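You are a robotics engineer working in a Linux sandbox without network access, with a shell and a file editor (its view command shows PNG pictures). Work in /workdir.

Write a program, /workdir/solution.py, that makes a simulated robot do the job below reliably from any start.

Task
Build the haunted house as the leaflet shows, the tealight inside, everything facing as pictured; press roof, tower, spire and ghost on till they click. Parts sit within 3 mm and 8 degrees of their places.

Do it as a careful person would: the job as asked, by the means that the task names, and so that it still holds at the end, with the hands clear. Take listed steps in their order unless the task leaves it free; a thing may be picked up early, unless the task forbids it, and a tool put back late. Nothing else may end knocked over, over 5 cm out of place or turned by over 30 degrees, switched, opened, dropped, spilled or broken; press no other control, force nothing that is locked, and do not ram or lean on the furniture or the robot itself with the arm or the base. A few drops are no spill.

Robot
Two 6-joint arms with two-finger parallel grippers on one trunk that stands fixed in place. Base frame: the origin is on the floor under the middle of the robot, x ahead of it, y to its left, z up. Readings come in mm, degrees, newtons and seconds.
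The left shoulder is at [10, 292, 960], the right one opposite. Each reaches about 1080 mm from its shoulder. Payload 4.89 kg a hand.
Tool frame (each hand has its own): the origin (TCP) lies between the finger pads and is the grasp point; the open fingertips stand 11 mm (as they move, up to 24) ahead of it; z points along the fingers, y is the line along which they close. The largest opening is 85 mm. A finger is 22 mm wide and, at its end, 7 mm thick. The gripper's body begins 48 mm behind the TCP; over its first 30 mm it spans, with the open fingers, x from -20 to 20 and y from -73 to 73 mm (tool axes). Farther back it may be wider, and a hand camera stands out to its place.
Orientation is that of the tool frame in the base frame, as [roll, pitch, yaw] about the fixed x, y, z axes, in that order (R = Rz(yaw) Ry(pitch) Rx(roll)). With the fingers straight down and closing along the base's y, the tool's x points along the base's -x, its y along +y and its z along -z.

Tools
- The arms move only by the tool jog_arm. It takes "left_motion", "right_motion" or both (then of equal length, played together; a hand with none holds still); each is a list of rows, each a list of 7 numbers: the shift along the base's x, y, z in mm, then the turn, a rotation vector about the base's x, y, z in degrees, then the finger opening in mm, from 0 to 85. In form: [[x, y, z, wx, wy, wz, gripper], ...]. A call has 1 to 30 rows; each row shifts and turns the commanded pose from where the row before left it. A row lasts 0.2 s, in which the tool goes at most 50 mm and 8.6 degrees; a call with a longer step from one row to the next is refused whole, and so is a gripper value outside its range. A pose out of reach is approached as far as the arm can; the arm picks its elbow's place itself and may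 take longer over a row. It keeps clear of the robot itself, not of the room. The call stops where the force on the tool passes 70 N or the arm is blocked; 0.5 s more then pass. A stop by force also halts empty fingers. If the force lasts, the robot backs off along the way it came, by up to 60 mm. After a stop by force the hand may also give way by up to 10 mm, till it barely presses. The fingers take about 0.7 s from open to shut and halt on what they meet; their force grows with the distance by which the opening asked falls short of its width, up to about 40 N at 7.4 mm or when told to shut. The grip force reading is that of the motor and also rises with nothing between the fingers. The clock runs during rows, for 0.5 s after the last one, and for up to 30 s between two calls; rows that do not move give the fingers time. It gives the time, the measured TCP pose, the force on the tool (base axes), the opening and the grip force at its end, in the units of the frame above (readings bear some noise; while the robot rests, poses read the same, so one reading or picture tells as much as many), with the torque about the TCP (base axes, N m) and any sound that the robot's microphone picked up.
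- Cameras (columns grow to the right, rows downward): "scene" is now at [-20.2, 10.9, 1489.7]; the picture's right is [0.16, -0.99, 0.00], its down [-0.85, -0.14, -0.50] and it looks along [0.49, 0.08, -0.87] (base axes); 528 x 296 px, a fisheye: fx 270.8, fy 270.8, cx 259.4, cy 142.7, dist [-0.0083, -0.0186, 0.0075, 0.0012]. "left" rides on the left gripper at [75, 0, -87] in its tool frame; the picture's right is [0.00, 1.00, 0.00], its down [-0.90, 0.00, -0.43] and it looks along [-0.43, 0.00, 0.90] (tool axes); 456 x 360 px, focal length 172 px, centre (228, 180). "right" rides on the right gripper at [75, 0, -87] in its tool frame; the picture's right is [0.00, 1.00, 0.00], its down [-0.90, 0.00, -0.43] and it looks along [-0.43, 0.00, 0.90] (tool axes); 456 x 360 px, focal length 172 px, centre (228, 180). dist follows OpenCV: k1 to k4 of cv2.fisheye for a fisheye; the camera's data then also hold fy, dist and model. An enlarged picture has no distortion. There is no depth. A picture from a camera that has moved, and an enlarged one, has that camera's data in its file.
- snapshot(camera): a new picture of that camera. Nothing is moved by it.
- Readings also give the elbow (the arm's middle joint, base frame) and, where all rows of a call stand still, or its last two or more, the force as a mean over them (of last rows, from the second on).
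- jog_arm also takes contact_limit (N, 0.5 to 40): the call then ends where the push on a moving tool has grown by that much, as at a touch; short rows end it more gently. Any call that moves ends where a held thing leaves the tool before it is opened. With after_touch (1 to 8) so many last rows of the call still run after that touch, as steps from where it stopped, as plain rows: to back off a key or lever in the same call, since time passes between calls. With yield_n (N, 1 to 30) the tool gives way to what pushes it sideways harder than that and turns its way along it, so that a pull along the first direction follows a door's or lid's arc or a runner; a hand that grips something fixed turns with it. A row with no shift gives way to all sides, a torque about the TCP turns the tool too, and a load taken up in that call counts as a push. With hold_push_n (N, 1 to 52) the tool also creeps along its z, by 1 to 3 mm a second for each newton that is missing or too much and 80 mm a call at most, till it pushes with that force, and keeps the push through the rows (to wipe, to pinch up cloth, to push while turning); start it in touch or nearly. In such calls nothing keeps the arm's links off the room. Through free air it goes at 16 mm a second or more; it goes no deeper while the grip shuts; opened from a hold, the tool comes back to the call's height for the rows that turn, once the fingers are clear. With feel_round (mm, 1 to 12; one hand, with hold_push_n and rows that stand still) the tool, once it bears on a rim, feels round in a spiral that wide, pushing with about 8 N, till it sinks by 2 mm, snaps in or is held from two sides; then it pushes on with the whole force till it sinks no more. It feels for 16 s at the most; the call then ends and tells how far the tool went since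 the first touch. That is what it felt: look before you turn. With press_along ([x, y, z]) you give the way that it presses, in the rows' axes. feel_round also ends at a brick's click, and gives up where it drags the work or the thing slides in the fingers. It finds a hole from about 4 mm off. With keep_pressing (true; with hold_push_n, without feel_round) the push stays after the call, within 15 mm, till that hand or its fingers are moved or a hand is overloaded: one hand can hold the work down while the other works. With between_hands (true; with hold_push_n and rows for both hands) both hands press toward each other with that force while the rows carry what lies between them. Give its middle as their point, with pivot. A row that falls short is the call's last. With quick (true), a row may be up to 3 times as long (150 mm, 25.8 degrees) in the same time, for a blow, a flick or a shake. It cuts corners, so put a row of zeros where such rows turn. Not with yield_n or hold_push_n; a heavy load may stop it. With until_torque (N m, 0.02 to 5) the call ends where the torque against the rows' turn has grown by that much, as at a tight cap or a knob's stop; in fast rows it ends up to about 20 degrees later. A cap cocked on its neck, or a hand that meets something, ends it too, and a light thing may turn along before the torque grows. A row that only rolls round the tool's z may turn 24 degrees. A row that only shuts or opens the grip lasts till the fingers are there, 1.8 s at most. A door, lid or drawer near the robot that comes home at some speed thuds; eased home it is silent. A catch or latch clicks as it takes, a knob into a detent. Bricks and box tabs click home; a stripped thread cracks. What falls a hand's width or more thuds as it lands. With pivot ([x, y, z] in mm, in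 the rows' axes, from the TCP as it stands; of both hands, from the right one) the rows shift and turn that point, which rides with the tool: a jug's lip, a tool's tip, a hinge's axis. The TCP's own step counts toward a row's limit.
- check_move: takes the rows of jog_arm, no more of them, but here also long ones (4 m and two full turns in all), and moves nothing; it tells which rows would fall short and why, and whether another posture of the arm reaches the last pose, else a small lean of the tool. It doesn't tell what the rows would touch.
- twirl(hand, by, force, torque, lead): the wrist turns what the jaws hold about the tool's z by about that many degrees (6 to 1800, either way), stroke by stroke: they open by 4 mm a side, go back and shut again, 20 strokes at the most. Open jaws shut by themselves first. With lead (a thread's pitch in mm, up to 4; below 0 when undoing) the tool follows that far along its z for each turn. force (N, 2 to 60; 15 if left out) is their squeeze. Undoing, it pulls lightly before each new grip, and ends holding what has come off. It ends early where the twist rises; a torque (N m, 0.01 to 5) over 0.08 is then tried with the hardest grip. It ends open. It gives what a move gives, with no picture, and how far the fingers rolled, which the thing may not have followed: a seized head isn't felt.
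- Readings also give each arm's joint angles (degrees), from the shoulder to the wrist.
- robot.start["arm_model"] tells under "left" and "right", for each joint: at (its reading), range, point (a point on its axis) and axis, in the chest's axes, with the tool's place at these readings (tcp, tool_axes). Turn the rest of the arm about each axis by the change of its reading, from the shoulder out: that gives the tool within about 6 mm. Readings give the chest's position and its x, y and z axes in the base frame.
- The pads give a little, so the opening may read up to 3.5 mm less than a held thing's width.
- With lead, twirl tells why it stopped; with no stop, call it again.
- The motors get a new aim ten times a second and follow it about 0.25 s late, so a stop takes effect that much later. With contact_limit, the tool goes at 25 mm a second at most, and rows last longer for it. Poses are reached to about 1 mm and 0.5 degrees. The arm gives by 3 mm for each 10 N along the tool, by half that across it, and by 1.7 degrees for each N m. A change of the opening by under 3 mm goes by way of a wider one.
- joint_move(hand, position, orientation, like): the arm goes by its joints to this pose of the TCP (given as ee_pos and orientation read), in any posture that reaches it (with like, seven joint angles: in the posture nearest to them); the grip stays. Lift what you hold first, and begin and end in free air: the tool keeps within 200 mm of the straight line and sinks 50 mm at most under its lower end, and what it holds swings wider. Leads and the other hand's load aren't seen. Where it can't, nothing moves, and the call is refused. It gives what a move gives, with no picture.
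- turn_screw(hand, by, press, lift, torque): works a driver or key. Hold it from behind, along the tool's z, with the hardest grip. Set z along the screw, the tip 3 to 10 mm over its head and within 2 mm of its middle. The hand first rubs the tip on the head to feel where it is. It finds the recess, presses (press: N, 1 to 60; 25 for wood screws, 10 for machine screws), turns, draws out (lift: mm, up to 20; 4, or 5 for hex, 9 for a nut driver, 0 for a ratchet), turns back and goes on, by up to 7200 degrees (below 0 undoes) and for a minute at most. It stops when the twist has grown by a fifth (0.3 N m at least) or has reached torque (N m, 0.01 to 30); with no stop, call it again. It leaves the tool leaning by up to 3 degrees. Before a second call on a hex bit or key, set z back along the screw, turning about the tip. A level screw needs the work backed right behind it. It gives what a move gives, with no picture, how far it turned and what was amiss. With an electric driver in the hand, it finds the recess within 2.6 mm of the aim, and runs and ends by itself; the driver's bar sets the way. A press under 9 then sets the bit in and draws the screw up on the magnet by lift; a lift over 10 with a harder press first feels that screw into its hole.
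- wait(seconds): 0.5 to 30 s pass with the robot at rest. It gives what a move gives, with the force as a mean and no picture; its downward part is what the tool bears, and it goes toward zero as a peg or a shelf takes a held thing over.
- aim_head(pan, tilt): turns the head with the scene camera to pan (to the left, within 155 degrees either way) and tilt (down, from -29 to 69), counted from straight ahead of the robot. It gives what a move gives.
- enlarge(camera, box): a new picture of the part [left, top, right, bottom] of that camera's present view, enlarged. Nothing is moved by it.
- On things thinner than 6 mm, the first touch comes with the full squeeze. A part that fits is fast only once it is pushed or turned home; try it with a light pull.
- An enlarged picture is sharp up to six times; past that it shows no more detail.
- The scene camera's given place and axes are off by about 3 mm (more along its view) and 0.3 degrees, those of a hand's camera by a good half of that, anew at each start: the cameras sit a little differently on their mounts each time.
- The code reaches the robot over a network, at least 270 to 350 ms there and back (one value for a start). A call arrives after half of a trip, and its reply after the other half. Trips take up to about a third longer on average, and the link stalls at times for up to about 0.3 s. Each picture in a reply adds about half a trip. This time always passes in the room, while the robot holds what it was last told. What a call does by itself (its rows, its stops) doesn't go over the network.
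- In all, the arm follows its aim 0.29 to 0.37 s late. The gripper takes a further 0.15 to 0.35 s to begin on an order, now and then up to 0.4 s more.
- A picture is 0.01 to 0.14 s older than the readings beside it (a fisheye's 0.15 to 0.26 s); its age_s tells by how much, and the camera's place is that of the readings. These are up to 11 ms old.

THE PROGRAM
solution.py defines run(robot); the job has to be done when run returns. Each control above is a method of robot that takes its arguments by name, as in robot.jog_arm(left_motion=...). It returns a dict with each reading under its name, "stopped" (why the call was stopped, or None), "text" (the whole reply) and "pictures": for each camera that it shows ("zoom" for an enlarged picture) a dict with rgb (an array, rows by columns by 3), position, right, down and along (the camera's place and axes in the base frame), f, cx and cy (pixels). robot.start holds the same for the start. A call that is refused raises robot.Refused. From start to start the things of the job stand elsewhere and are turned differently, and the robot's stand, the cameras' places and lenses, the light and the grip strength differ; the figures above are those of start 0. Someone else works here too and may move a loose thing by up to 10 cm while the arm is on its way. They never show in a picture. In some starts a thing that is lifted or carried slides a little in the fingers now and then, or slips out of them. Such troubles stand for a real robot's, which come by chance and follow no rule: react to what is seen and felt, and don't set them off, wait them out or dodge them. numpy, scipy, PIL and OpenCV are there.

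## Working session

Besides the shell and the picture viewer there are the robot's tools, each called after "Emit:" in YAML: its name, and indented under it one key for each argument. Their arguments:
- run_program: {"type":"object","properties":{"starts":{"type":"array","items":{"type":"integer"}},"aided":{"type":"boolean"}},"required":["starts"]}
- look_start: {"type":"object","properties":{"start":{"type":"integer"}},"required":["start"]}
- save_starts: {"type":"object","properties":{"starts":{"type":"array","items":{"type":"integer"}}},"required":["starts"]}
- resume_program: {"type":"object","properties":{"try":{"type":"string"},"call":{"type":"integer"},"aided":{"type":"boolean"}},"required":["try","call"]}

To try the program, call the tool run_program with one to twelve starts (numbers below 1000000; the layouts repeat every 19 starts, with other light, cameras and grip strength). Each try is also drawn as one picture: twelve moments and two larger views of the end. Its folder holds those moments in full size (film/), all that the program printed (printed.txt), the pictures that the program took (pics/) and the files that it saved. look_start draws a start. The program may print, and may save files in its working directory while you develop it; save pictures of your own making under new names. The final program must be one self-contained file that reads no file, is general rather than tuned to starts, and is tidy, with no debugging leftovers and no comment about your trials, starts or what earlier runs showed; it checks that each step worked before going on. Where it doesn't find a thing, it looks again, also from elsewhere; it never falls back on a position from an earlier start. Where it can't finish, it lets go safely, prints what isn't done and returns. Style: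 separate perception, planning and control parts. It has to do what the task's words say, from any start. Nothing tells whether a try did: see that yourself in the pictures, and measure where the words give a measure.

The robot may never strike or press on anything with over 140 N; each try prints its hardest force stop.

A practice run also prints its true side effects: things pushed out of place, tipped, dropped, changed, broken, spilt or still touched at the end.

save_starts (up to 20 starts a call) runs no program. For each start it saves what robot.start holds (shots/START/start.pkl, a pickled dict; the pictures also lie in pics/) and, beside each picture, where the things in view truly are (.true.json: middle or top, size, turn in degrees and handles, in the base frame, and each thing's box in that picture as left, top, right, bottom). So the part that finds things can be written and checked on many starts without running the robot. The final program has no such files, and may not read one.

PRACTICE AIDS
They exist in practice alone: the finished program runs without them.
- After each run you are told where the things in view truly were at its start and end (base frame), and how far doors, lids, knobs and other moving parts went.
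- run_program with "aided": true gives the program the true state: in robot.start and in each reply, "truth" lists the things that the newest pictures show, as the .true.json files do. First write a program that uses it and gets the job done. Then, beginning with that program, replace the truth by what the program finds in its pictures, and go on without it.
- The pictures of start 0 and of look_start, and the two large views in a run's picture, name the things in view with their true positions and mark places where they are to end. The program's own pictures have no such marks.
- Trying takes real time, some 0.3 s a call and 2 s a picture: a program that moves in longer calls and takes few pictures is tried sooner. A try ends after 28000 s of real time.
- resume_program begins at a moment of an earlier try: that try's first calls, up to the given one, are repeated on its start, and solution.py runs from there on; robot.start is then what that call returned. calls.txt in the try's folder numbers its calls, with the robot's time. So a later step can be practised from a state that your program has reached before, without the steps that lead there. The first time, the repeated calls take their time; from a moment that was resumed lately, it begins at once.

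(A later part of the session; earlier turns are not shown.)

```bash
cd /workdir && cat src/c_colour.py
```

```text
# Log red/green and log blue/green of each hue under white light, and the log brightness of the grounds.
HUES = {"mat": (0.05, -0.26), "wood": (0.26, -0.39), "blue": (-0.32, 0.15), "neutral": (0.13, -0.10),
        "purple": (0.38, 0.40), "orange": (0.62, -0.72), "yellow": (0.25, -0.85)}
GROUNDS = {"mat": 0.0, "wood": -0.1, "blue": -0.44, "burnt": -0.2}
TABLE_HEIGHT = 740.0            # that of a usual table, as a first guess
COLOURS = [None, "grey", "black", "white", "purple", "orange", "yellow", "wood"]


def burnt_out(image):
    """The large areas that are too bright for the camera."""
    bright = (image[..., :2].max(-1) > 243) & (image[..., 1] > 215)
    _, labels, sizes, _ = cv2.connectedComponentsWithStats(bright.astype(np.uint8))
    large = (labels > 0) & (sizes[labels, cv2.CC_STAT_AREA] > 0.06 * image.any(-1).sum())
    return cv2.dilate(large.astype(np.uint8), np.ones((3, 3))) > 0


def chroma_of(colours):
    return np.log((colours[..., [0, 2]] + 2) / (colours[..., 1:2] + 2))


def colour_cast(colours):
    """The shift of hues under which the well-exposed colours are most like the table's common ones."""
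    colours = colours[(colours[:, 1] > 50) & (colours.max(1) < 235)]
    counts = np.histogram2d(*chroma_of(colours).T, bins=np.arange(-1.005, 1.01, 0.01))[0]
    density = np.sqrt(cv2.GaussianBlur(counts, (0, 0), 3))
    casts = np.array(list(itertools.product(range(-25, 26), repeat=2)))
    scores = sum(density[tuple((casts + np.round(100 + 100 * np.array(HUES[name])).astype(int)).T)]
                 for name in ("mat", "wood", "blue", "neutral"))
    return casts[scores.argmax()] / 100


def hues_of(image, cast):
    """A mask for each hue and for what is burnt out, and each pixel's log brightness against the ground around it."""
    logs, burnt, chroma = np.log(image + 2), burnt_out(image), chroma_of(image) - np.float32(cast)
    table = np.array(list(HUES.values()), np.float32)

    def nearest(shift):
        return np.where(image.any(-1) & ~burnt, norm(chroma[..., None, :] - shift - table, axis=-1).argmin(-1), -1)

    numbers = nearest(0)
    if np.sum(numbers == 0) > 0.05 * np.sum(numbers >= 0):
        numbers = nearest(np.clip(np.median(chroma[numbers == 0], axis=0) - table[0], -0.06, 0.06))
    hues = {name: numbers == i for i, name in enumerate(HUES)} | {"burnt": burnt}
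    light = logs[..., 1] - sum(offset * hues[name] for name, offset in GROUNDS.items())
    ground = (sum(hues[name] for name in GROUNDS) * (light > np.percentile(light, 90) - 1.0)).astype(np.float32)
    size = (image.shape[1] // 4 | 1,) * 2
    near = cv2.blur(ground, size)
    overall = (light * ground).sum() / ground.sum() if ground.any() else np.percentile(light, 80)
    return hues, logs[..., 1] - (cv2.blur((light * ground).astype(np.float32), size) + 0.02 * overall) / (near + 0.02)


class Bench:
    """The work table: a green mat on it, a blue one to its left, the room's wall to its right, the leaflet behind."""

    MAT = np.array([370.0, 460.0])
    TO_FRONT, TO_WALL, TO_BLUE, TO_LEFT = 212.0, 348.0, 260.0, 400.0        # from the mat's middle
    CELL = 4.0

    def __init__(self, middle):
        """The middle is where the search for the mat begins; like the height, it is measured before use."""
        self.height, self.clutter = TABLE_HEIGHT, []
        self.cast = np.zeros(2)     # how the light and the camera shift its hues
        self.place(middle)

    def place(self, middle):
        self.middle = np.array(middle)
        self.leaflet = frame(self.middle[0] + self.MAT[0] / 2 + 15, self.middle[1], self.height)

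    def fixtures(self):
        """The wall and the leaflet, which leans back from its foot."""
        wall = box_shape((-1500, 1500), (-self.TO_WALL - 50, -self.TO_WALL), (-100, 1500))
        leaflet = Shape().solid(np.r_[corners((0, 300), (-350, 450), (0,)), corners((170, 300), (-350, 450), (270,))])
        return [Thing("wall", frame(*self.middle, self.height), wall), Thing("leaflet", self.leaflet, leaflet)]

    def on_mat(self, points):
        return np.all(np.abs(points[..., :2] - self.middle) < self.MAT / 2 - 3, axis=-1)

    def in_reach(self, points):
        """Which points lie in the part of the table where the kit's parts may be."""
        x, y = np.moveaxis(points[..., :2] - self.middle, -1, 0)
        before_leaflet = (points - self.leaflet[:3, 3]) @ self.leaflet[:3, 0] < np.where(y > 270, -70, 0)
        return (x > -self.TO_FRONT) & (y > -self.TO_WALL - 60) & (y < self.TO_LEFT) & before_leaflet

    def plan(self, views, known=()):
        """A grid of points on the table, and their colours in the steepest views; black where none shows them."""
        steps = np.arange(-140, 141) * self.CELL
        grid = np.stack(np.meshgrid(self.middle[0] + steps, self.middle[1] + steps, self.height, indexing="ij"), -1)
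        grid = grid[:, :, 0]
        image, steepest = np.zeros(grid.shape, np.float32), np.zeros(grid.shape[:2])
        for view in views:
            pixels = view.pixels(grid)
            column, row = np.moveaxis(pixels.round().astype(int).clip(0, np.array(view.rgb.shape[1::-1]) - 1), -1, 0)
            free = cv2.dilate(cover(view, view.occluders + list(known)), np.ones((9, 9))) == 0
            steep = unit(view.eye - grid)[..., 2] * view.shows(pixels) * free[row, column]
            image[steep > steepest] = view.image[row, column][steep > steepest]
            steepest = np.maximum(steep, steepest)
        return grid, image

    def find_mat(self, views):
        """Sets the bench where the views show both mats with wood around them; tells whether they show enough."""
        grid, image = self.plan(views)
        self.cast = colour_cast(image[self.in_reach(grid)])
        hues = hues_of(image, self.cast)[0]
        x, y = np.moveaxis(grid[..., :2] - self.middle, -1, 0)
        table, green = (np.abs(x) < self.TO_FRONT) & (y > 60 - self.TO_WALL), self.on_mat(grid)
        blue = (np.abs(x) < self.MAT[0] / 2 - 3) & (y > self.TO_BLUE)
        pattern = {"blue": 2.0 * blue - table, "mat": 2.0 * green - table, "wood": table - 2.0 * (green | blue),
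                   "burnt": 0.3 * table - 1.3 * blue}
        votes = [cv2.filter2D(hues[name].astype(float), -1, weights, borderType=cv2.BORDER_CONSTANT)
                 for name, weights in pattern.items()]
        total = sum(votes) * (votes[0] > 500)
        if total.max() * self.CELL ** 2 < 0.35 * self.MAT.prod():
            return False
        self.place(grid.reshape(-1, 3)[total.argmax(), :2])
        return True

    def find_leaflet(self, views):
        """Its foot is the line behind the mat where wood gives way to paper."""
        grid, image = self.plan(views)
        maps = hues_of(image, self.cast)[0]
        votes = maps["neutral"].astype(float) - maps["wood"] - maps["mat"]
        near = np.abs(grid - self.leaflet[:3, 3]) < (150, 200, 1)
        points, votes = grid[near.all(-1)], votes[near.all(-1)]

        def contrast(foot):
            behind = (points - foot[:3, 3]) @ foot[:3, 0]
            return votes @ (np.sign(behind) * (np.abs(behind) < 16))

        feet = [self.leaflet @ frame(x, yaw=yaw) for x in range(-12, 120, 4) for yaw in range(-12, 13, 2)]
        foot = max(feet, key=contrast)
        if contrast(foot) > 150:
            self.leaflet = foot @ frame(-3)

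    def find_clutter(self, views, known):
        """The other kit's things on the blue mat, each taken to be as high as it is long."""
        grid, image = self.plan(views, known)
        maps = hues_of(image, self.cast)[0]
        blue = cv2.morphologyEx((maps["blue"] & self.in_reach(grid)).astype(np.uint8), cv2.MORPH_OPEN, np.ones((2, 2)))
        self.clutter = []
        if blue.any():
            x, y, width, height = cv2.boundingRect(blue)
            other = np.zeros_like(blue)
            other[y + 2:y + height - 2, x + 2:x + width] = 1
            other &= np.any([mask for name, mask in maps.items() if name != "blue"], axis=0)
            count, labels = cv2.connectedComponents(cv2.morphologyEx(other, cv2.MORPH_OPEN, np.ones((3, 3))))
            for points in (grid[labels == i] for i in range(1, count)):
                top = min(78.0, np.ptp(points, axis=0).max())
                self.clutter.append(Thing("clutter", np.eye(4), Shape().solid(np.r_[points, points + [0, 0, top]])))


def paint(canvas, view, shape, pose, shrink=1.0, corner=(0, 0)):
    for points, colour in shape.coloured(apply(inv(pose), view.eye)):
        pixels = (view.pixels(apply(pose, points)) + 0.5) * shrink - 0.5 - corner
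        hull = cv2.convexHull((8 * pixels.clip(-1e4, 1e4)).astype(np.int32))
        cv2.fillConvexPoly(canvas, hull, 1 + COLOURS.index(colour), cv2.LINE_8, 3)


def cover(view, things, shrink=1.0):
    """The things as the view would show them: for each pixel 1 + the number of its colour, else 0."""
    canvas = np.zeros(np.round(np.array(view.rgb.shape[:2]) * shrink).astype(int), np.uint8)
    for thing in sorted(things, key=lambda thing: (thing.name not in ("base", "rack"), -norm(thing.middle - view.eye))):
        paint(canvas, view, thing.shape, thing.pose, shrink)
    return canvas


class Evidence:
    """How each pixel of a view speaks for (1) or against (-1) each colour, known things set aside."""

    def __init__(self, view, bench, known=(), detail=1.2):
        self.view = view
        self.shrink = min(1.0, detail / view.scale(view.at_height(np.array(view.rgb.shape[1::-1]) / 2, bench.height)))
        hidden = cv2.dilate(cover(view, view.occluders[-1:] + bench.clutter, self.shrink), np.ones((5, 5))) > 0
        expected = cover(view, known, self.shrink)
        hues, light = hues_of(cv2.resize(view.image, hidden.shape[::-1], interpolation=cv2.INTER_AREA), bench.cast)
        self.pixels = (np.indices(hidden.shape)[::-1].transpose(1, 2, 0) + 0.5) / self.shrink - 0.5
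        ground = view.at_height(self.pixels, bench.height)
        hidden |= ~bench.in_reach(ground)
        neutral, burnt, wood = hues["neutral"], hues["burnt"], hues["wood"] & bench.on_mat(ground)
        plate = expected == 1 + COLOURS.index("grey")
        palest_grey = max(-0.1, np.median(light[plate]) + 0.25) if plate.any() else -0.1
        in_glare = ~burnt & (cv2.blur(burnt.astype(np.float32), (19, 19)) > 0.55)       # all that a white part leaves
        masks = [np.ones_like(hidden), neutral & (light > -0.8) & (light < palest_grey),
                 neutral & (light < -0.6) | (light < -0.95) & ~hues["purple"] & ~hues["blue"] & ~hues["orange"],
                 neutral & (light > -0.55) | in_glare & (expected == 0), hues["purple"], hues["orange"] | wood,
                 hues["yellow"] | hues["orange"] | wood, wood]
        explained = burnt.copy()
        for number, mask in enumerate(masks, 1):
            explained |= mask & (cv2.dilate((expected == number).astype(np.uint8), np.ones((5, 5))) > 0)
        against = np.where(explained & ~plate, -0.1, -1.0)
        weights = [np.where(mask & ~explained, 1.0, against) * ~hidden for mask in masks]
        self.weights = np.pad(np.array([0 * against] + weights, np.float32), ((0, 0), (1, 1), (1, 1)))

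    def window(self, shape, pose, border=1):
        """The shape painted on a small canvas, and the rows and columns of the weights under it."""
        pixels = self.view.pixels(apply(pose, shape.vertices())).clip(-500, 1000) * self.shrink
        low, high = pixels.min(0).astype(int) - border - 1, pixels.max(0).astype(int) + border + 2
        canvas = np.zeros((high - low)[::-1], np.uint8)
        paint(canvas, self.view, shape, pose, self.shrink, low)
        columns, rows = (np.arange(a + 1, b + 1).clip(0, size - 1)
                         for a, b, size in zip(low, high, self.weights.shape[:0:-1]))
        return canvas, rows[:, None], columns

    def score(self, shape, pose):
        return self.weights[self.window(shape, pose)].sum()

    def match(self, thing):
        """1 if the thing fills its outline and its colour ends there; 0 or less if it isn't there."""
        canvas, rows, columns = self.window(thing.shape, thing.pose, 8)
        inside = (canvas > 0).astype(np.uint8)
        rim = cv2.dilate(inside, np.ones((13, 13))) > cv2.dilate(inside, np.ones((3, 3)))
        beyond = self.weights[1 + COLOURS.index(thing.kind.colour), rows, columns][rim] > 0
        return (self.weights[canvas, rows, columns].sum() - beyond.sum()) / max(1, inside.sum())

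    def spots(self, thing, height, count=3):
        """Points at that height where the view has a blot of the thing's colour and size, with its strength."""
        colour = np.maximum(self.weights[1 + COLOURS.index(thing.kind.colour), 1:-1, 1:-1], 0)
        middle = self.view.at_height(self.pixels[len(colour) // 2, colour.shape[1] // 2], height)
        radius = 0.6 * thing.radius * self.view.scale(middle) * self.shrink
        share, found = cv2.GaussianBlur(colour, (0, 0), 0.6 * radius) - cv2.GaussianBlur(colour, (0, 0), 2 * radius), []
        while len(found) < count and share.max() > 0.03:
            row, column = np.unravel_index(share.argmax(), share.shape)
            found.append((share.max(), self.view.at_height(self.pixels[row, column], height)))
            cv2.circle(share, (int(column), int(row)), int(2 * radius), 0, -1)
        return found


def climb(evidences, thing, free, step):
    """Shifts and turns the thing in the free directions till its colours meet the pictures' best."""
    def score(pose):
        return sum(evidence.score(thing.shape, pose) for evidence in evidences)

    pose, best = thing.pose, score(thing.pose)
    while step > 0.4:
        before = best
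        for axis, sign in itertools.product(free, (1, -1)):
            move = np.eye(6)[axis] * sign * (step if axis < 3 else np.degrees(1.3 * step / thing.radius))
            pivot = frame(*apply(pose, thing.centre))
            moved = pivot @ twist(move) @ inv(pivot) @ pose
            if (value := score(moved)) > best:
                pose, best = moved, value
        if best == before:
            step /= 2
    return best, thing.at(pose)


def ranked(evidences, guesses, free, step, tries):
    """The most promising guesses, each improved as far as it goes, the best first."""
    guesses = sorted(guesses, key=lambda thing: -sum(e.score(thing.shape, thing.pose) for e in evidences))
    climbs = (climb(evidences, thing, free, step) for thing in guesses[:tries])
    return [thing for _, thing in sorted(climbs, key=lambda found: -found[0])]


def find_standing(evidences, thing, foot):
    """The thing, upright with its foot at that height, where it best meets a view; and how well."""
    found = [(-1.0, thing)]
    free = (0, 1, 5) if thing.kind.spin > 15 else (0, 1)
    yaws = np.arange(0, thing.kind.spin if thing.name != "ghost" else 1, 15)
    for evidence in evidences:
        spots = evidence.spots(thing, foot + 0.5 * thing.centre[2])
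        for _, (x, y, _) in (spot for spot in spots if spot[0] > 0.4 * spots[0][0]):
            guesses = [thing.at(frame(x, y, foot, yaw) @ frame(*-thing.centre[:2])) for yaw in yaws]
            best = ranked([evidence], guesses, free, thing.radius / 6, 1 + len(yaws) // 5)[0]
            found.append((evidence.match(best), best))
    return max(found, key=lambda pair: pair[0])


def find_lying(evidences, thing, foot):
    """The likeliest poses of the thing in any attitude, from close views that look at it from different sides."""
    spots = [(evidence.view.eye, spot[1]) for evidence in evidences for spot in evidence.spots(thing, foot, 1)]
    if len(spots) < 2:
        return []
    across = [np.eye(3) - np.outer(unit(spot - eye), unit(spot - eye)) for eye, spot in spots]
    middle = np.linalg.solve(sum(across), sum(plane @ eye for plane, (eye, _) in zip(across, spots)))
    spins = np.arange(0, thing.kind.spin if thing.name != "ghost" else 1, 22.5)
    turns = [frame(yaw=yaw) @ turn(x=tilt) @ frame(yaw=spin) for tilt in np.arange(0, 181, 22.5) for spin in spins
             for yaw in np.linspace(0, 360, max(1, round(18 * np.sin(np.radians(tilt)))), endpoint=False)]
    bulk = thing.shape.skin(4.0).mean(0)
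    guesses = [thing.at(frame(*middle) @ turned @ frame(*-bulk)) for turned in turns]
    found = ranked(evidences, guesses, range(6), thing.radius / 8, 20)
    rolls = [twist(np.r_[bulk, roll]) @ frame(*-bulk) for roll in Rotation.create_group("O").as_rotvec(degrees=True)]
    found = ranked(evidences, [thing.at(found[0].pose @ roll) for roll in rolls] + found[1:10], range(6), 3, 33)
    distinct = []
    for one in found:
        if all(one.offset(other.pose)[2] > 20 or norm(one.middle - other.middle) > 10 for other in distinct):
            distinct.append(one)
    return distinct[:4]


def find_rack(evidences, height):
    """The rack and the walls that stand in it, or None. All views have to agree on its ends."""
    parts = [Thing("rack", np.eye(4), RACK)] + [Thing(name, pose) for name, pose in RACK_WALLS]
    whole = merged("window wall", parts, np.eye(4))
    whole.kind = whole.kind._replace(spin=360)
    whole = find_standing(evidences, whole, height + 3)[1]
    guesses = [whole.at(whole.pose @ frame(0, RACK_PITCH * (shift + 3 * flip), 0, 180 * flip))
               for shift in range(-2, 3) for flip in (0, 1)]
    whole = ranked(evidences, guesses, (0, 1, 5), 4, 3)[0]
    rack, *walls = (part.at(whole.pose @ part.pose) for part in parts)
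    seen = np.median([max(evidence.match(wall) for evidence in evidences) for wall in walls]) > 0.1
    return [rack, *walls] if seen else None


def best_turn(thing, measure):
    """What measure gives for the thing. The ghost is tried in several turns: its hem's outline changes with them."""
    turns = np.array([0, -10, 10, -20, 20] if thing.name == "ghost" else [0])
    found = [measure(thing.pose @ frame(yaw=yaw)) for yaw in turns]
    return found[np.argmax([share for _, share in found] - 0.003 * np.abs(turns))]


def measure_resting(view, thing, off=8.0):
    """The pose of a thing that may have shifted and turned on its support, and the share of edges seen."""
    upright_round = thing.name in ROUND and tilt_of(thing.pose) < 5
    turned = min(26.0, np.degrees(off / norm((thing.vertices - thing.middle)[:, :2], axis=1).max()))
    ranges = (off, off, 0, 0, 0, 0 if upright_round else turned)
    spread = (3, 3, 0, 0, 0, 0 if upright_round and thing.name != "ghost" else 3)

    def measure(pose):
        pose = sweep(view, thing.shape, pose, frame(*thing.middle), ranges, max(0.8, off / 8))
        return fit([view], thing.shape, pose, spread, frame(*apply(pose, thing.centre)))

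    return best_turn(thing, measure)


def measure_held(view, thing, pads):
    """The pose of a thing that may have slid between the pads (given as a frame), and the share of edges seen.

    The simplest reading wins unless another is clearly better: no slide, then one up or down, then any slide.
    The ghost may also have rolled on its folds.
    """
    def likeliest(guesses):
        readings = [(fit([view], thing.shape, pose, spread, pads), doubt) for pose, spread, doubt in guesses]
        return max(readings, key=lambda reading: reading[0][1] - reading[1])[0]

    firm, upright = (0.3, 0.6, 0.3, 0.3, 0.4, 0.7), (0.6, 0.6, 1.5, 0.3, 1.5, 0.7)
    free, rolling = (2, 0.6, 2, 0.3, 3, 0.7), (1.5, 1, 1.5, 3, 3, 4)
    slid = sweep(view, thing.shape, thing.pose, pads, (12, 0, 12, 0, 20, 0), 1.0)
    sunk = [sweep(view, thing.shape, raised(thing.pose, -by), pads, (0, 0, 2, 0, 3, 0), 0.5) for by in (-3, 4, 8, 12)]
    pose, share = likeliest([(thing.pose, firm, 0), (slid, free, 0.17)] + [(guess, upright, 0.07) for guess in sunk])
    if thing.name != "ghost":
        return pose, share
    rolled = [(pose @ frame(yaw=yaw), rolling, doubt) for yaw, doubt in ((0, 0.08), (-7, 0.13), (7, 0.13))]
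    return likeliest([(pose, firm, 0)] + rolled)


def measure_anywhere(views, thing, resting):
    """Refines a rough pose from several views; a resting thing stays upright at its height."""
    def refine(start, spread):
        return best_turn(start, lambda pose: fit(views, thing.shape, pose, spread, frame(*start.middle),
                                                 reaches=(2.5, 2, 1.5, 1, 0.7, 0.6)))

    slanted = thing.pose, 0.0
    if not resting:
        slanted = refine(thing, (3, 3, 3, 6, 6, 6))
        if tilt_of(slanted[0]) > 7:
            return slanted
        thing = thing.at(frame(*apply(slanted[0], thing.centre), yaw_of(slanted[0])) @ frame(*-thing.centre))
    upright = refine(thing.at(measure_resting(views[0], thing, 3)[0]), (3, 3, 0 if resting else 2, 0, 0, 5))
    return slanted if slanted[1] > upright[1] + 0.1 else upright


def locate(views, thing, point, scene):
    """How a part stands or lies near the point, going by both its colours and its edges; None if it isn't there."""
    evidences = [Evidence(view, scene.bench, scene.things(), 36 / thing.radius) for view in views]
    standing, options = find_standing(evidences, thing, scene.bench.height)[1], []
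    for found in [standing] * (standing is not thing) + find_lying(evidences, thing, point[2]):
        pose, share = measure_anywhere(views, found, found is standing)
        match = np.mean([evidence.match(thing.at(pose)) for evidence in evidences])
        if share > 0.45 and match > 0.1 and scene.allows(thing.at(pose)):
            options.append((share + match + 0.1 * (found is standing), pose))
    return max(options, key=lambda option: option[0])[1] if options else None


def is_there(view, thing):
    pose, share = fit([view], thing.shape, thing.pose, (1.5, 1.5, 1, 1, 1, 2), frame(*thing.middle))
    return share > 0.5 and thing.at(pose).sits(thing.pose)


def face_votes(evidence, ghost):
    """The ghost's hem looks alike in seven turns: for each, the dark area (mm2) where its face would be."""
    black = 1 + COLOURS.index("black")
    votes = []
    for k in range(7):
        canvas, rows, columns = evidence.window(ghost.shape, ghost.pose @ frame(yaw=k * 360 / 7))
        votes.append(np.sum((canvas == black) & (evidence.weights[black, rows, columns] > 0)))
    return np.array(votes) / (evidence.view.scale(ghost.middle) * evidence.shrink) ** 2


class Scene:
    """What is known of the things on the table."""

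    def __init__(self, bench):
        self.bench = bench
        self.base = self.rack = None
        self.loose = []         # parts yet to be fitted whose places are known
        self.lost = []          # parts that have to be looked for
        self.seated = {}        # the fitted parts, by the number of their step

    def open_steps(self):
        return [step for step in range(len(LEAFLET)) if step not in self.seated]

    def house(self):
        return [self.base, *self.seated.values()] if self.base else []

    def place_house(self, pose):
        self.base.pose = pose
        for step, thing in self.seated.items():
            thing.pose = pose @ LEAFLET[step][1]

    def seat(self, thing, step):
        self.loose.remove(thing)
        self.seated[step] = thing
        self.place_house(self.base.pose)

    def things(self, without=None):
        return [thing for thing in self.house() + [self.rack] + self.loose if thing and thing is not without]

    def obstacles(self, without=None):
        return self.things(without) + self.bench.clutter + self.bench.fixtures()

    def lose(self, thing):
        self.seated = {step: part for step, part in self.seated.items() if part is not thing}
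        if thing in self.loose:
            self.loose.remove(thing)
        if thing not in self.lost:
            self.lost.append(thing)

    def settle(self, thing, pose):
        """Notes where a part lies."""
        thing.pose = pose
        if thing in self.lost:
            self.lost.remove(thing)
        if thing not in self.loose:
            self.loose.append(thing)

    def allows(self, thing):
        """Whether a part can be there: resting on something, and not within the table or another thing."""
        above = thing.vertices[:, 2].min() - self.bench.height
        room = room_around(np.r_[apply(thing.pose, thing.shape.skin(4.0)), thing.middle[None]], self.things(thing))
        return -5 < min(above, room) < 6
```

```bash
cd /workdir && cat src/d_plan.py; grep -h "gripped" runs/032_*/log.txt | awk '{print $2,$(NF-1),$NF}' | sort | head -70 | column -c 200
```

```text
# ======================================================================================
# Planning
# ======================================================================================


Links = namedtuple("Links", "middles radii strain")


class Reach:
    """Where an arm's links lie for a pose of its tool."""

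    def __init__(self, start, side):
        model = start["arm_model"][side]
        joints = np.array(model["point"]) + start["chest position"]
        tcp, along = np.add(model["tcp"], start["chest position"]), np.array(model["tool_axes"][2])
        sideways = np.array(model["axis"][1])
        self.shoulder = joints[0]
        self.upper_arm, self.forearm = (norm(np.cross(joints[b] - joints[a], sideways)) for a, b in ((1, 3), (3, 4)))
        self.offset, self.wrist_offset = ((joints[5] - joints[i]) @ sideways for i in (0, 4))
        self.hand_length = (tcp - joints[5]) @ along
        self.wrist_link = norm(tcp - self.hand_length * along - joints[5])

    def bearing(self, tool):
        """The direction of the plane in which the arm folds."""
        x, y, _ = apply(tool, [0, 0, -self.hand_length]) - self.shoulder
        return np.degrees(np.arctan2(y, x) - np.arcsin(np.clip(self.offset / np.hypot(x, y), -1, 1)))

    def split(self, tool):
        """The tool's position, its lean as a rotation vector, and its heading within the wrist's range."""
        lean = unit(np.cross([0, 0, -1], tool[:3, 2])) * tilt_of(tool @ DOWN)
        bearing = self.bearing(tool)
        return np.r_[tool[:3, 3], lean[:2], bearing + wrap(yaw_of(turn(*-lean) @ tool @ DOWN) - bearing)]

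    def between(self, start, goal, fractions):
        a, b = self.split(start), self.split(goal)
        return [tool_pose(*(a + t * (b - a))) for t in fractions]

    def length(self, start, goal, shift, angle):
        """How many steps of that shift and angle the way takes."""
        change = self.split(goal) - self.split(start)
        return max(norm(change[:3]) / shift, (norm(change[3:5]) + abs(change[5])) / angle)

    def effort(self, tool):
        """Grows as the tool leans and as the wrist turns away from the middle of its range."""
        return tilt_of(tool @ DOWN) / 10 + (abs(self.split(tool)[5] - self.bearing(tool)) / 120) ** 2

    def links(self, tool):
        """Middles and radii of balls that cover wrist and forearm, and the arm's strain: over 1 is out of reach."""
        out, sideways, up = frame(yaw=self.bearing(tool))[:3, :3].T
        along = tool[:3, 2]
        wrist = apply(tool, [0, 0, -self.hand_length])
        link = unit(np.cross(along, sideways))
        knuckle = wrist - self.wrist_link * link
        end = knuckle - self.wrist_offset * sideways
        ahead, above = (end - self.shoulder) @ out, (end - self.shoulder) @ up
        span = np.hypot(ahead, above)
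        cosine = (span ** 2 + self.upper_arm ** 2 - self.forearm ** 2) / (2 * span * self.upper_arm)
        rise = np.arctan2(above, ahead) + np.arccos(np.clip(cosine, -1, 1))
        elbow = self.shoulder + self.upper_arm * (np.cos(rise) * out + np.sin(rise) * up)
        cramped, stretched = 160 / np.hypot(ahead, 0.7 * above), (span / (0.975 * (self.upper_arm + self.forearm))) ** 4
        rolled = np.degrees(np.arccos(np.clip(-link @ tool[:3, 0], -1, 1))) / 165
        folded = max(-along @ sideways / 0.8, -link @ unit(end - elbow) / 0.57)     # the wrist onto the forearm
        middles = np.r_[np.linspace(end - 26 * sideways, knuckle + 15 * sideways, 5), np.linspace(end, elbow, 9),
                        np.linspace(knuckle - 15 * link, wrist + 15 * link, 4),
                        np.linspace(wrist - 20 * along, wrist + 90 * along, 4)]
        radii = np.r_[np.full(5, 43), np.linspace(45, 60, 9), np.full(8, 43)]
        return Links(middles, radii, max(cramped, stretched, rolled, folded))


def tool_pose(x, y, z, lean_x=0.0, lean_y=0.0, heading=0.0):
    return frame(x, y, z) @ turn(lean_x, lean_y) @ frame(yaw=heading) @ DOWN


Grasp = namedtuple("Grasp", "tool width opening")
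Plan = namedtuple("Plan", "grasp goal final", defaults=[False])     # final: the goal is the part's seat


class Planner:
    """Chooses grasps, places, viewpoints and ways that keep hand and arm off everything else."""

    FINAL_LEAN, MOST_LEAN = 21, 66
    PITCHES = (0, 10, -10, 20, -20, 30, -30, 38, -38, 45, -45, 55, -55, 65, -65)
    PAD_SPOTS = ((0, 3), (7, 5), (-7, 5), (9, 2.5), (-9, 2.5), (10, 1.2), (-10, 1.2))   # across, and back from the tip

    def __init__(self, reach, scene):
        self.reach, self.scene = reach, scene

    def clearance(self, tool, opening, obstacles, load=np.zeros((0, 3)), floor=0.3, strain=1.0):
        links = self.reach.links(tool)
        points = apply(tool, np.r_[hand_points(round(opening)), load])
        if links.strain > strain or points[:, 2].min() < self.scene.bench.height + floor:
            return -np.inf
        return room_around(points, obstacles, most=room_around(links.middles, obstacles, links.radii + 8))

    def crowding(self, grasp, obstacles):
        """A cost for how near the hand comes to other things on its way down to a grasp."""
        least = self.clearance(grasp.tool, grasp.width, obstacles, floor=0.2)
        for height in (0, 30, 70):
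            if least > 0.2:
                least = min(least, self.clearance(raised(grasp.tool, height), grasp.opening, obstacles, floor=0.2))
        stretched = self.reach.links(raised(grasp.tool, 170)).strain > 1
        return np.inf if least <= 0.2 else 4 * max(0, 1 - least / 10) ** 2 + 4 * max(0, 3 - least) + 5 * stretched

    def grasps(self, thing, most_lean):
        """Ways to grip the thing as it lies, with a cost each, the cheapest first."""
        pose, found = thing.pose, []
        if thing.name in ROUND and tilt_of(pose) > 20:
            level = pose[:3, :3].T @ np.cross(pose[:3, 2], [0, 0, 1])
            pose = pose @ frame(yaw=np.degrees(np.arctan2(level[1], level[0])))
        for pinch in thing.kind.pinches:
            for sign, pitch in itertools.product((1, -1), self.PITCHES):
                across = sign * pose[:3, :3] @ pinch.axis
                along = unit(across[2] * across - [0, 0, 1])
                tool = frame(*apply(pose, pinch.centre))
                tool[:3, :3] = np.c_[np.cross(across, along), across, along]
                if abs(across[2]) > 0.9 or tilt_of((tool := tool @ turn(y=pitch)) @ DOWN) > most_lean:
                    continue
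                cost = self.reach.effort(tool) + pinch.cost
                for rank, (x, back) in enumerate(((0, pinch.depth),) + self.PAD_SPOTS):
                    shifted = tool @ frame(-x, 0, back - fingertip(pinch.width))
                    for tight, spare in enumerate((17, 9)):
                        grasp = Grasp(shifted, pinch.width, min(OPEN, pinch.width + spare))
                        found.append((cost + 0.8 * ((rank + 1) // 2) + 2 * tight, grasp))
        return sorted(found, key=lambda pair: pair[0])

    def fits_round(self, grasp, thing):
        """Whether nothing but the pads meets the thing."""
        return all(room_around(apply(raised(grasp.tool, height), hand_points(round(opening))), [thing]) > least
                   for opening, height, least in ((grasp.width + 3, 0, 0.1), (grasp.opening, 0, 1.5),
                                                  (grasp.opening, 15, 1.5)))

    def best_plan(self, thing, grasps, goal_groups, most_lean, loaded):
        """The cheapest pair of a grasp and a goal. The goals of a group differ only in place and yaw."""
        obstacles, best, least, known = self.scene.obstacles(thing), None, np.inf, {}

        def crowding_at(grasp, tool):
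            key = (*tool.round(2).flat, grasp.opening)
            if key not in known:
                known[key] = self.crowding(grasp._replace(tool=tool), obstacles)
            return known[key]

        for cost, grasp in grasps:
            if cost + goal_groups[0][0] >= least:
                break
            hold, at_start = inv(thing.pose) @ grasp.tool, None
            for goal_cost, goals in goal_groups:
                tips = [[x, y * grasp.width, fingertip(grasp.width)] for x in (-11, 11) for y in (-0.5, 0.5)]
                lowest = min(apply(tool, tips)[:, 2].min() for tool in (grasp.tool, goals[0] @ hold))
                if (cost + goal_cost >= least or lowest < self.scene.bench.height + 0.2
                        or tilt_of(goals[0] @ hold @ DOWN) > most_lean):
                    continue
                if at_start is None:
                    at_start = 0 if loaded else crowding_at(grasp, grasp.tool)
                    if not loaded and np.isfinite(at_start) and not self.fits_round(grasp, thing):
                        at_start = np.inf
                if cost + at_start + goal_cost >= least:
                    continue
                for effort, _, goal in sorted((self.reach.effort(goal @ hold) + 0.02 * i, i, goal)
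                                              for i, goal in enumerate(goals))[:40]:
                    total = cost + at_start + goal_cost + effort
                    if total < least:
                        total += crowding_at(grasp, goal @ hold)
                    if total < least:
                        best, least = Plan(grasp, goal), total
        return best

    def to_seat(self, thing, seat):
        """A plan that takes the part straight to its seat, or None.

        A wall that has to be held aslant is let go part of the way down its slots.
        """
        goals = [self.scene.base.pose @ seat @ frame(yaw=spin) for spin in range(0, 360, thing.kind.spin)]
        grasps = self.grasps(thing, self.MOST_LEAN)
        straight = [(cost, grasp) for cost, grasp in grasps
                    if cost < MAKESHIFT and tilt_of(inv(thing.pose) @ grasp.tool @ DOWN) < self.FINAL_LEAN]
        plan = self.best_plan(thing, straight, [(0, goals)], self.FINAL_LEAN, False)
        if plan is None and "wall" in thing.name:
            groups = [(short / 10, [raised(goal, short) for goal in goals]) for short in (25, 35, 45)]
            plan = self.best_plan(thing, grasps, groups, self.MOST_LEAN, False)
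        return plan and plan._replace(final=True)

    def free_spots(self, thing):
        """Places on the mat with room around them, the best first."""
        bench, things = self.scene.bench, self.scene.obstacles(thing)
        spots = [np.r_[bench.middle + offset, bench.height + 2]
                 for offset in itertools.product(range(-140, 141, 35), range(-140, 211, 35))]
        rooms = [min(room_around(spot[None], things, most=110), spot[0] - 340) for spot in spots]
        order = np.argsort([0.08 * norm(spot - thing.middle) - room for spot, room in zip(spots, rooms)])
        chosen = []
        for i in order:
            if rooms[i] > thing.radius + 10 and all(norm(spots[i] - other) > 60 for other in chosen):
                chosen.append(spots[i])
        return chosen[:4]

    def to_mat(self, thing, grasp=None, may_lie=None):
        """A plan that sets the part on a free spot, upright or so that it rights itself, or None.

        With may_lie, a test for poses, the part may also be left lying in a pose that passes it.
        """
        spots, tilt, rights = self.free_spots(thing), tilt_of(thing.pose), thing.kind.rights
        righting = unit(np.cross(thing.pose[:3, 2], [0, 0, 1]))
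        most, groups = tilt if may_lie else min(tilt, rights), []
        for rest in sorted({0, *(angle for angle in (rights, thing.kind.lies, tilt) if 5 < angle <= most)}):
            turned = turn(*righting * (tilt - rest)) @ thing.pose
            turned[:3, 3] = 0
            x, y, _ = apply(turned, thing.centre)
            lying = frame(-x, -y, self.scene.bench.height - thing.at(turned).vertices[:, 2].min()) @ turned
            goals = [frame(*spot[:2], 0, yaw) @ lying for spot in spots for yaw in range(0, 360, 30)]
            if rights < rest < 135:
                goals = list(itertools.islice(filter(may_lie, goals), 8))
            topples = rights == 0 and tilt > 45     # a thin part that is stood up by a leaning hand
            if goals:
                groups.append((35 * topples if rest == 0 else 8 + rest / 8 + 10 * (rest > rights), goals))
        groups.sort(key=lambda group: group[0])
        grasps = [(0, grasp)] if grasp else self.grasps(thing, self.MOST_LEAN)
        return self.best_plan(thing, grasps, groups, self.MOST_LEAN, bool(grasp)) if groups else None

    def plan(self, thing, seat):
        """A plan to the seat if one is given, else one that stands the part up, else one that prepares for either.

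        Failing that, a part that is hemmed in is laid in the open anyhow.
        """
        def onward(part):
            return seat is not None and self.to_seat(part, seat) or part.kind.rights and self.to_mat(part)

        plan = onward(thing) or self.to_mat(thing, may_lie=lambda goal: onward(thing.at(goal)))
        if plan is None and room_around(thing.vertices, self.scene.obstacles(thing)) < 15:
            return self.to_mat(thing, may_lie=lambda goal: True)
        return plan

    def hindrance(self, thing):
        """A loose part close to the thing that can be stood elsewhere to make room for the hand, or None."""
        skin = apply(thing.pose, thing.shape.skin(8.0))
        others = [part for part in self.scene.loose if part is not thing and part.kind.rights]
        return next((part for part in others if room_around(skin, [part]) < 35 and self.to_mat(part)), None)

    def hover(self, thing, grasp):
        """A pose over a grasp from which the camera sees the thing between the open fingers."""
        lowest = apply(grasp.tool, hand_points(round(OPEN)))[:, 2].min()
        first = max(thing.vertices[:, 2].max() + 22 - lowest, 45)
        poses = [raised(grasp.tool, first + extra) for extra in range(0, 150, 15)]
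        return next((pose for pose in poses if self.clearance(pose, OPEN, self.scene.obstacles()) > 6), poses[0])

    def viewpoint(self, start, point, distance, slant, avoid=(), gaze=20, headings=range(-150, 151, 30), target=None):
        """A tool pose whose camera sees the point from about slant off the vertical, not along the avoided rays.

        gaze is the angle by which the camera's ray is turned from the tool's axis towards the fingers.
        """
        ray = np.array([-np.sin(np.radians(gaze)), 0, np.cos(np.radians(gaze))])
        leans = [(0, 0)] + [tuple(lean[:2]) for size in (15, 30) for lean in ring(size, 0, 8)]
        options = []
        for lean, heading in itertools.product(leans, headings):
            turned = tool_pose(0, 0, 0, *lean, heading)
            tool = frame(*point) @ turned @ frame(*(-distance * ray - CAMERA_MOUNT[:3, 3]))
            sight = turned[:3, :3] @ ray
            alike = sum(max(0, 1 - norm(sight - other) / 0.65) for other in avoid)
            options.append((0.5 * self.reach.effort(tool) + abs(np.degrees(np.arccos(-sight[2])) - slant) / 8
                            + 10 * alike + 0.04 * self.reach.length(start, tool, 40, 8), len(options), tool))
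        obstacles = self.scene.obstacles()
        for hiding in (self.scene.things(target), []):
            for _, _, tool in sorted(options):
                eye = apply(tool, CAMERA_MOUNT[:3, 3])
                if (room_around(np.linspace(point, eye, 40)[3:], hiding) > 4
                        and self.clearance(tool, OPEN, obstacles, floor=25) > 12):
                    return tool
        return None

    def route(self, start, goal, opening, held=None):
        """Waypoints from above start to above goal, as low as the things between allow; None if there is no way."""
        obstacles, strain = self.scene.obstacles(held), max(1, self.reach.links(start).strain + 0.02)
        load = apply(inv(start) @ held.pose, held.shape.skin(8.0)) if held else np.zeros((0, 3))

        def room(pose, floor=1.0):
            return self.clearance(pose, opening, obstacles, load, floor, strain)

        def clear(a, b, margin):
            fractions = sorted(np.linspace(0, 1, int(self.reach.length(a, b, 15, 6)) + 2), key=lambda t: abs(t - 0.5))
            return all(room(pose, margin) > margin for pose in self.reach.between(a, b, fractions))

        def towards_hub(pose, margin):
            ways = [raised(pose, rise) for rise in range(0, 280, 40)]
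            margin = min(margin, max(map(room, ways)) - 1)
            return next((way for way in ways if clear(way, hub, margin)), None)

        bench = self.scene.bench
        hub = tool_pose(np.clip(bench.middle[0], 560, 700), bench.middle[1] + 40, bench.height + 290)
        for margin in (12, 5, 1):
            for level in np.arange(min(start[2, 3], goal[2, 3]), max(bench.height + 330, start[2, 3] + 80), 20):
                a, b = (raised(pose, max(0, level - pose[2, 3])) for pose in (start, goal))
                if clear(a, b, margin):
                    return [a, b]
            a, b = towards_hub(start, margin), towards_hub(goal, margin)
            if a is not None and b is not None:
                return [a, hub, b]
        return Nonebash: column: command not found
```

```bash
cd /workdir && grep -h "gripped" runs/032_*/log.txt | grep -v SETBACK | awk '{printf "%s %s %s; ", $2,$(NF-1),$NF}'; echo; echo; grep -h "  gripped" runs/030_*/log.txt | awk '{printf "%s %s %s; ", $2,$(NF-1),$NF}' | head -c 1500; echo; grep -n -A12 "gripped tealight.* 20.6" runs/032_*/log.txt | cut -c1-220
```

```text
tealight 37.2 44.6; window 4.7 41.7; window 4.6 42.3; window 4.7 41.6; door 4.6 41.9; tealight 37.2 20.6; tealight 37.7 20.7; window 4.9 18.6; window 4.7 18.3; window 4.8 18.3; window 69.6 21.1; window 55.8 21.4; door 4.9 18.6; door 55.7 21.1; roof 44.1 21.1; roof 43.9 21.1; tower 34.0 20.5; tower 34.2 21.1; tower 33.9 21.1; spire 47.7 20.4; ghost 25.0 20.3; tealight 37.8 37.0; window 4.6 33.6; window 4.9 34.3; window 4.9 34.0; door 4.8 34.6; door 56.4 37.1; door 55.9 36.4; door 56.5 36.9; door 56.5 37.2; roof 44.1 36.4; roof 44.7 36.4; tower 33.9 36.7; tower 33.9 36.7; tower 33.9 37.3; spire 47.5 36.9; ghost 24.9 37.3; tealight 37.8 41.6; window 4.8 39.4; window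 4.6 38.9; window 56.4 41.5; window 55.9 42.3; window 56.0 42.3; window 4.8 39.2; door 4.9 39.4; door 4.8 38.6; roof 43.7 42.0; roof 43.5 41.9; roof 43.9 42.0; tower 34.2 41.5; spire 47.5 41.8; spire 47.5 41.3; spire 47.3 41.7; spire 47.6 42.2; spire 47.3 41.7; ghost 24.6 41.2; 


runs/032_start14/log.txt:21:  gripped tealight 37.2 20.6
runs/032_start14/log.txt-22-  route 0.1s [[487.0, -167.0, 874.0], [684.0, -296.0, 874.0]]
runs/032_start14/log.txt-23-  held tealight share 0.73 slid [0.04, -0.06, -0.01, 0.02, -0.06, -0.0] ov006 [682.26, -294.65, 863.57] [([682.0, -295.0, 863.0], 6.0, 0)]
runs/032_start14/log.txt-24-  rest base [672.6 -275.6 740.4 yaw 145.3 tilt 0.0] share 0.09 moved [2.3, -1.92, 0.0] 2.7 ov007 [([658.0, -324.0, 780.0], 142.0, 0)]
runs/032_start14/log.txt-25-  standing base 0.14 [670.8 -328.9 740.4 yaw -24.6 tilt 0.0] 0.2s
runs/032_start14/log.txt-26-  rest base [677.2 -330.1 740.4 yaw -23.0 tilt 0.0] share 0.18 moved [6.38, -1.18, -0.0] 1.55 ov008 [([658.0, -324.0, 780.0], 142.0, 0)]
runs/032_start14/log.txt-27-  standing base 0.14 [670.8 -328.9 740.4 yaw -23.8 tilt 0.0] 0.2s
runs/032_start14/log.txt-28-!!! SETBACK 103.6 the base is not where it was
runs/032_start14/log.txt-29-  held tealight share 0.72 slid [0.02, -0.01, -0.02, 0.02, -0.04, -0.0] ov009 [682.23, -294.64, 863.59] [([682.0, -295.0, 863.0], 6.0, 0)]
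runs/032_start14/log.txt-30-  plan mat tealight 0.0s ('tool', array([ 683., -295.,  876.,    0.,   -0.,  -37.]), 37.5, 54.5, 'to', array([ 535., -184.,  769.,    0.,   -0.,   -7.]), 'tilt', 0, 'z', 740)
runs/032_start14/log.txt-31-  route 0.0s [[684.0, -296.0, 874.0], [535.0, -184.0, 849.0]]
runs/032_start14/log.txt-32-  route 0.0s [[684.0, -296.0, 880.0], [534.0, -184.0, 850.0]]
runs/032_start14/log.txt-33-  held tealight share 0.76 slid [0.01, 0.07, 0.04, 0.0, -0.01, 0.0] ov010 [533.4, -182.91, 839.2] [([533.0, -183.0, 839.0], 36.0, 0)]
```

```bash
cd /workdir && grep -n -B7 -A2 "share 0.0 " runs/032_start1/log.txt | cut -c1-260 | head -40
```

```text
128-  plan mat door wall 0.1s ('tool', array([ 733., -222.,  759.,    0.,    0.,   76.]), 70, 85.0, 'to', array([ 578., -149.,  759.,   -0.,   -0.,   76.]), 'tilt', 90, 'z', 748)
129-    resync 446.9 [-0.1, 1.58, 0.8] [0.1, -0.01, -0.14]
130-  rest door wall [699.0 -213.9 748.6 yaw 76.5 tilt 90.4] share 0.81 moved [0.09, 0.16, 0.0] 0.11 ov051 [([733.0, -222.0, 748.0], -104.0, 90)]
131-  plan seat door wall 0.3s None
132-  plan mat door wall 22.8s None
133-  plan mat door wall 0.1s ('tool', array([ 733., -222.,  759.,    0.,    0.,   76.]), 70, 85.0, 'to', array([ 578., -149.,  759.,    0.,   -0.,   76.]), 'tilt', 90, 'z', 748)
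134-    jog 477.1 {'contact_limit': 5} [733.2 -222.5 761.5 yaw 76.5 tilt 0.4] [0.7, -0.5, -0.7] 84.9  []
135:  rest door wall [699.0 -213.9 748.6 yaw 76.5 tilt 90.4] share 0.0 moved [0.0, 0.0, 0.0] 0.0 ov052 [([733.0, -222.0, 748.0], -104.0, 90)]
136-!!! SETBACK 477.1 the door wall is not where it was
137-== review 477.1 ['door wall']
--
145-  plan mat door wall 21.0s None
146-  plan mat door wall 0.1s ('tool', array([ 733., -222.,  759.,    0.,    0.,   76.]), 70, 85.0, 'to', array([ 578., -149.,  759.,   -0.,   -0.,   76.]), 'tilt', 90, 'z', 748)
147-  rest door wall [698.8 -213.8 748.4 yaw 76.2 tilt 90.1] share 0.81 moved [-0.22, 0.16, -0.0] -0.28 ov057 [([733.0, -222.0, 748.0], -104.0, 90)]
148-  plan seat door wall 0.2s None
149-  plan mat door wall 21.4s None
150-  plan mat door wall 0.1s ('tool', array([ 733., -222.,  759.,    0.,    0.,   76.]), 70, 85.0, 'to', array([ 578., -149.,  759.,   -0.,   -0.,   76.]), 'tilt', 90, 'z', 748)
151-    jog 580.3 {'contact_limit': 5} [733.4 -223.0 764.1 yaw 76.1 tilt 0.2] [-0.2, 0.2, 0.5] 84.8  []
152:  rest door wall [698.8 -213.8 748.4 yaw 76.2 tilt 90.1] share 0.0 moved [0.0, 0.0, 0.0] 0.0 ov058 [([733.0, -222.0, 748.0], -104.0, 90)]
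153-!!! SETBACK 580.3 the door wall is not where it was
154-== review 580.3 ['door wall']
--
164-  plan mat door wall 20.2s None
165-  plan mat door wall 0.1s ('tool', array([ 733., -222.,  759.,    0.,    1.,   76.]), 70, 85.0, 'to', array([ 578., -149.,  759.,   -0.,   -0.,   76.]), 'tilt', 90, 'z', 748)
166-  rest door wall [698.9 -214.0 748.8 yaw 76.6 tilt 90.5] share 0.82 moved [-0.03, 0.14, -0.0] 0.28 ov063 [([733.0, -222.0, 748.0], -104.0, 90)]
167-  plan seat door wall 0.2s None
168-  plan mat door wall 21.0s None
169-  plan mat door wall 0.1s ('tool', array([ 733., -222.,  759.,    0.,    1.,   76.]), 70, 85.0, 'to', array([ 578., -149.,  759.,    0.,   -0.,   76.]), 'tilt', 90, 'z', 748)
170-    jog 684.2 {'contact_limit': 5} [731.1 -221.3 762.9 yaw 76.2 tilt 0.6] [-0.9, -1.0, 0.0] 84.7  []
171:  rest door wall [698.9 -214.0 748.8 yaw 76.6 tilt 90.5] share 0.0 moved [0.0, 0.0, 0.0] 0.0 ov064 [([733.0, -222.0, 748.0], -104.0, 90)]
172-!!! SETBACK 684.2 the door wall is not where it was
173-== review 684.2 ['door wall']
--
182-  plan mat door wall 10.4s None
183-  plan mat door wall 0.1s ('tool', array([ 733., -222.,  759.,   -0.,   -0.,   76.]), 70, 85.0, 'to', array([ 578., -149.,  759.,   -0.,   -0.,   76.]), 'tilt', 90, 'z', 748)
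184-  rest door wall [698.5 -214.0 748.1 yaw -103.8 tilt 89.9] share 0.82 moved [-0.57, -0.14, -0.0] -0.05 ov069 [([733.0, -222.0, 748.0], -104.0, 90)]
185-  plan seat door wall 0.2s None
186-  plan mat door wall 11.5s None
187-  plan mat door wall 0.1s ('tool', array([ 732., -222.,  759.,   -0.,   -0.,   76.]), 70, 85.0, 'to', array([ 578., -149.,  759.,   -0.,   -0.,   76.]), 'tilt', 90, 'z', 748)
188-    jog 767.9 {'contact_limit': 5} [732.0 -223.9 763.0 yaw 76.2 tilt 0.1] [0.5, 0.0, 0.3] 84.5  []
```

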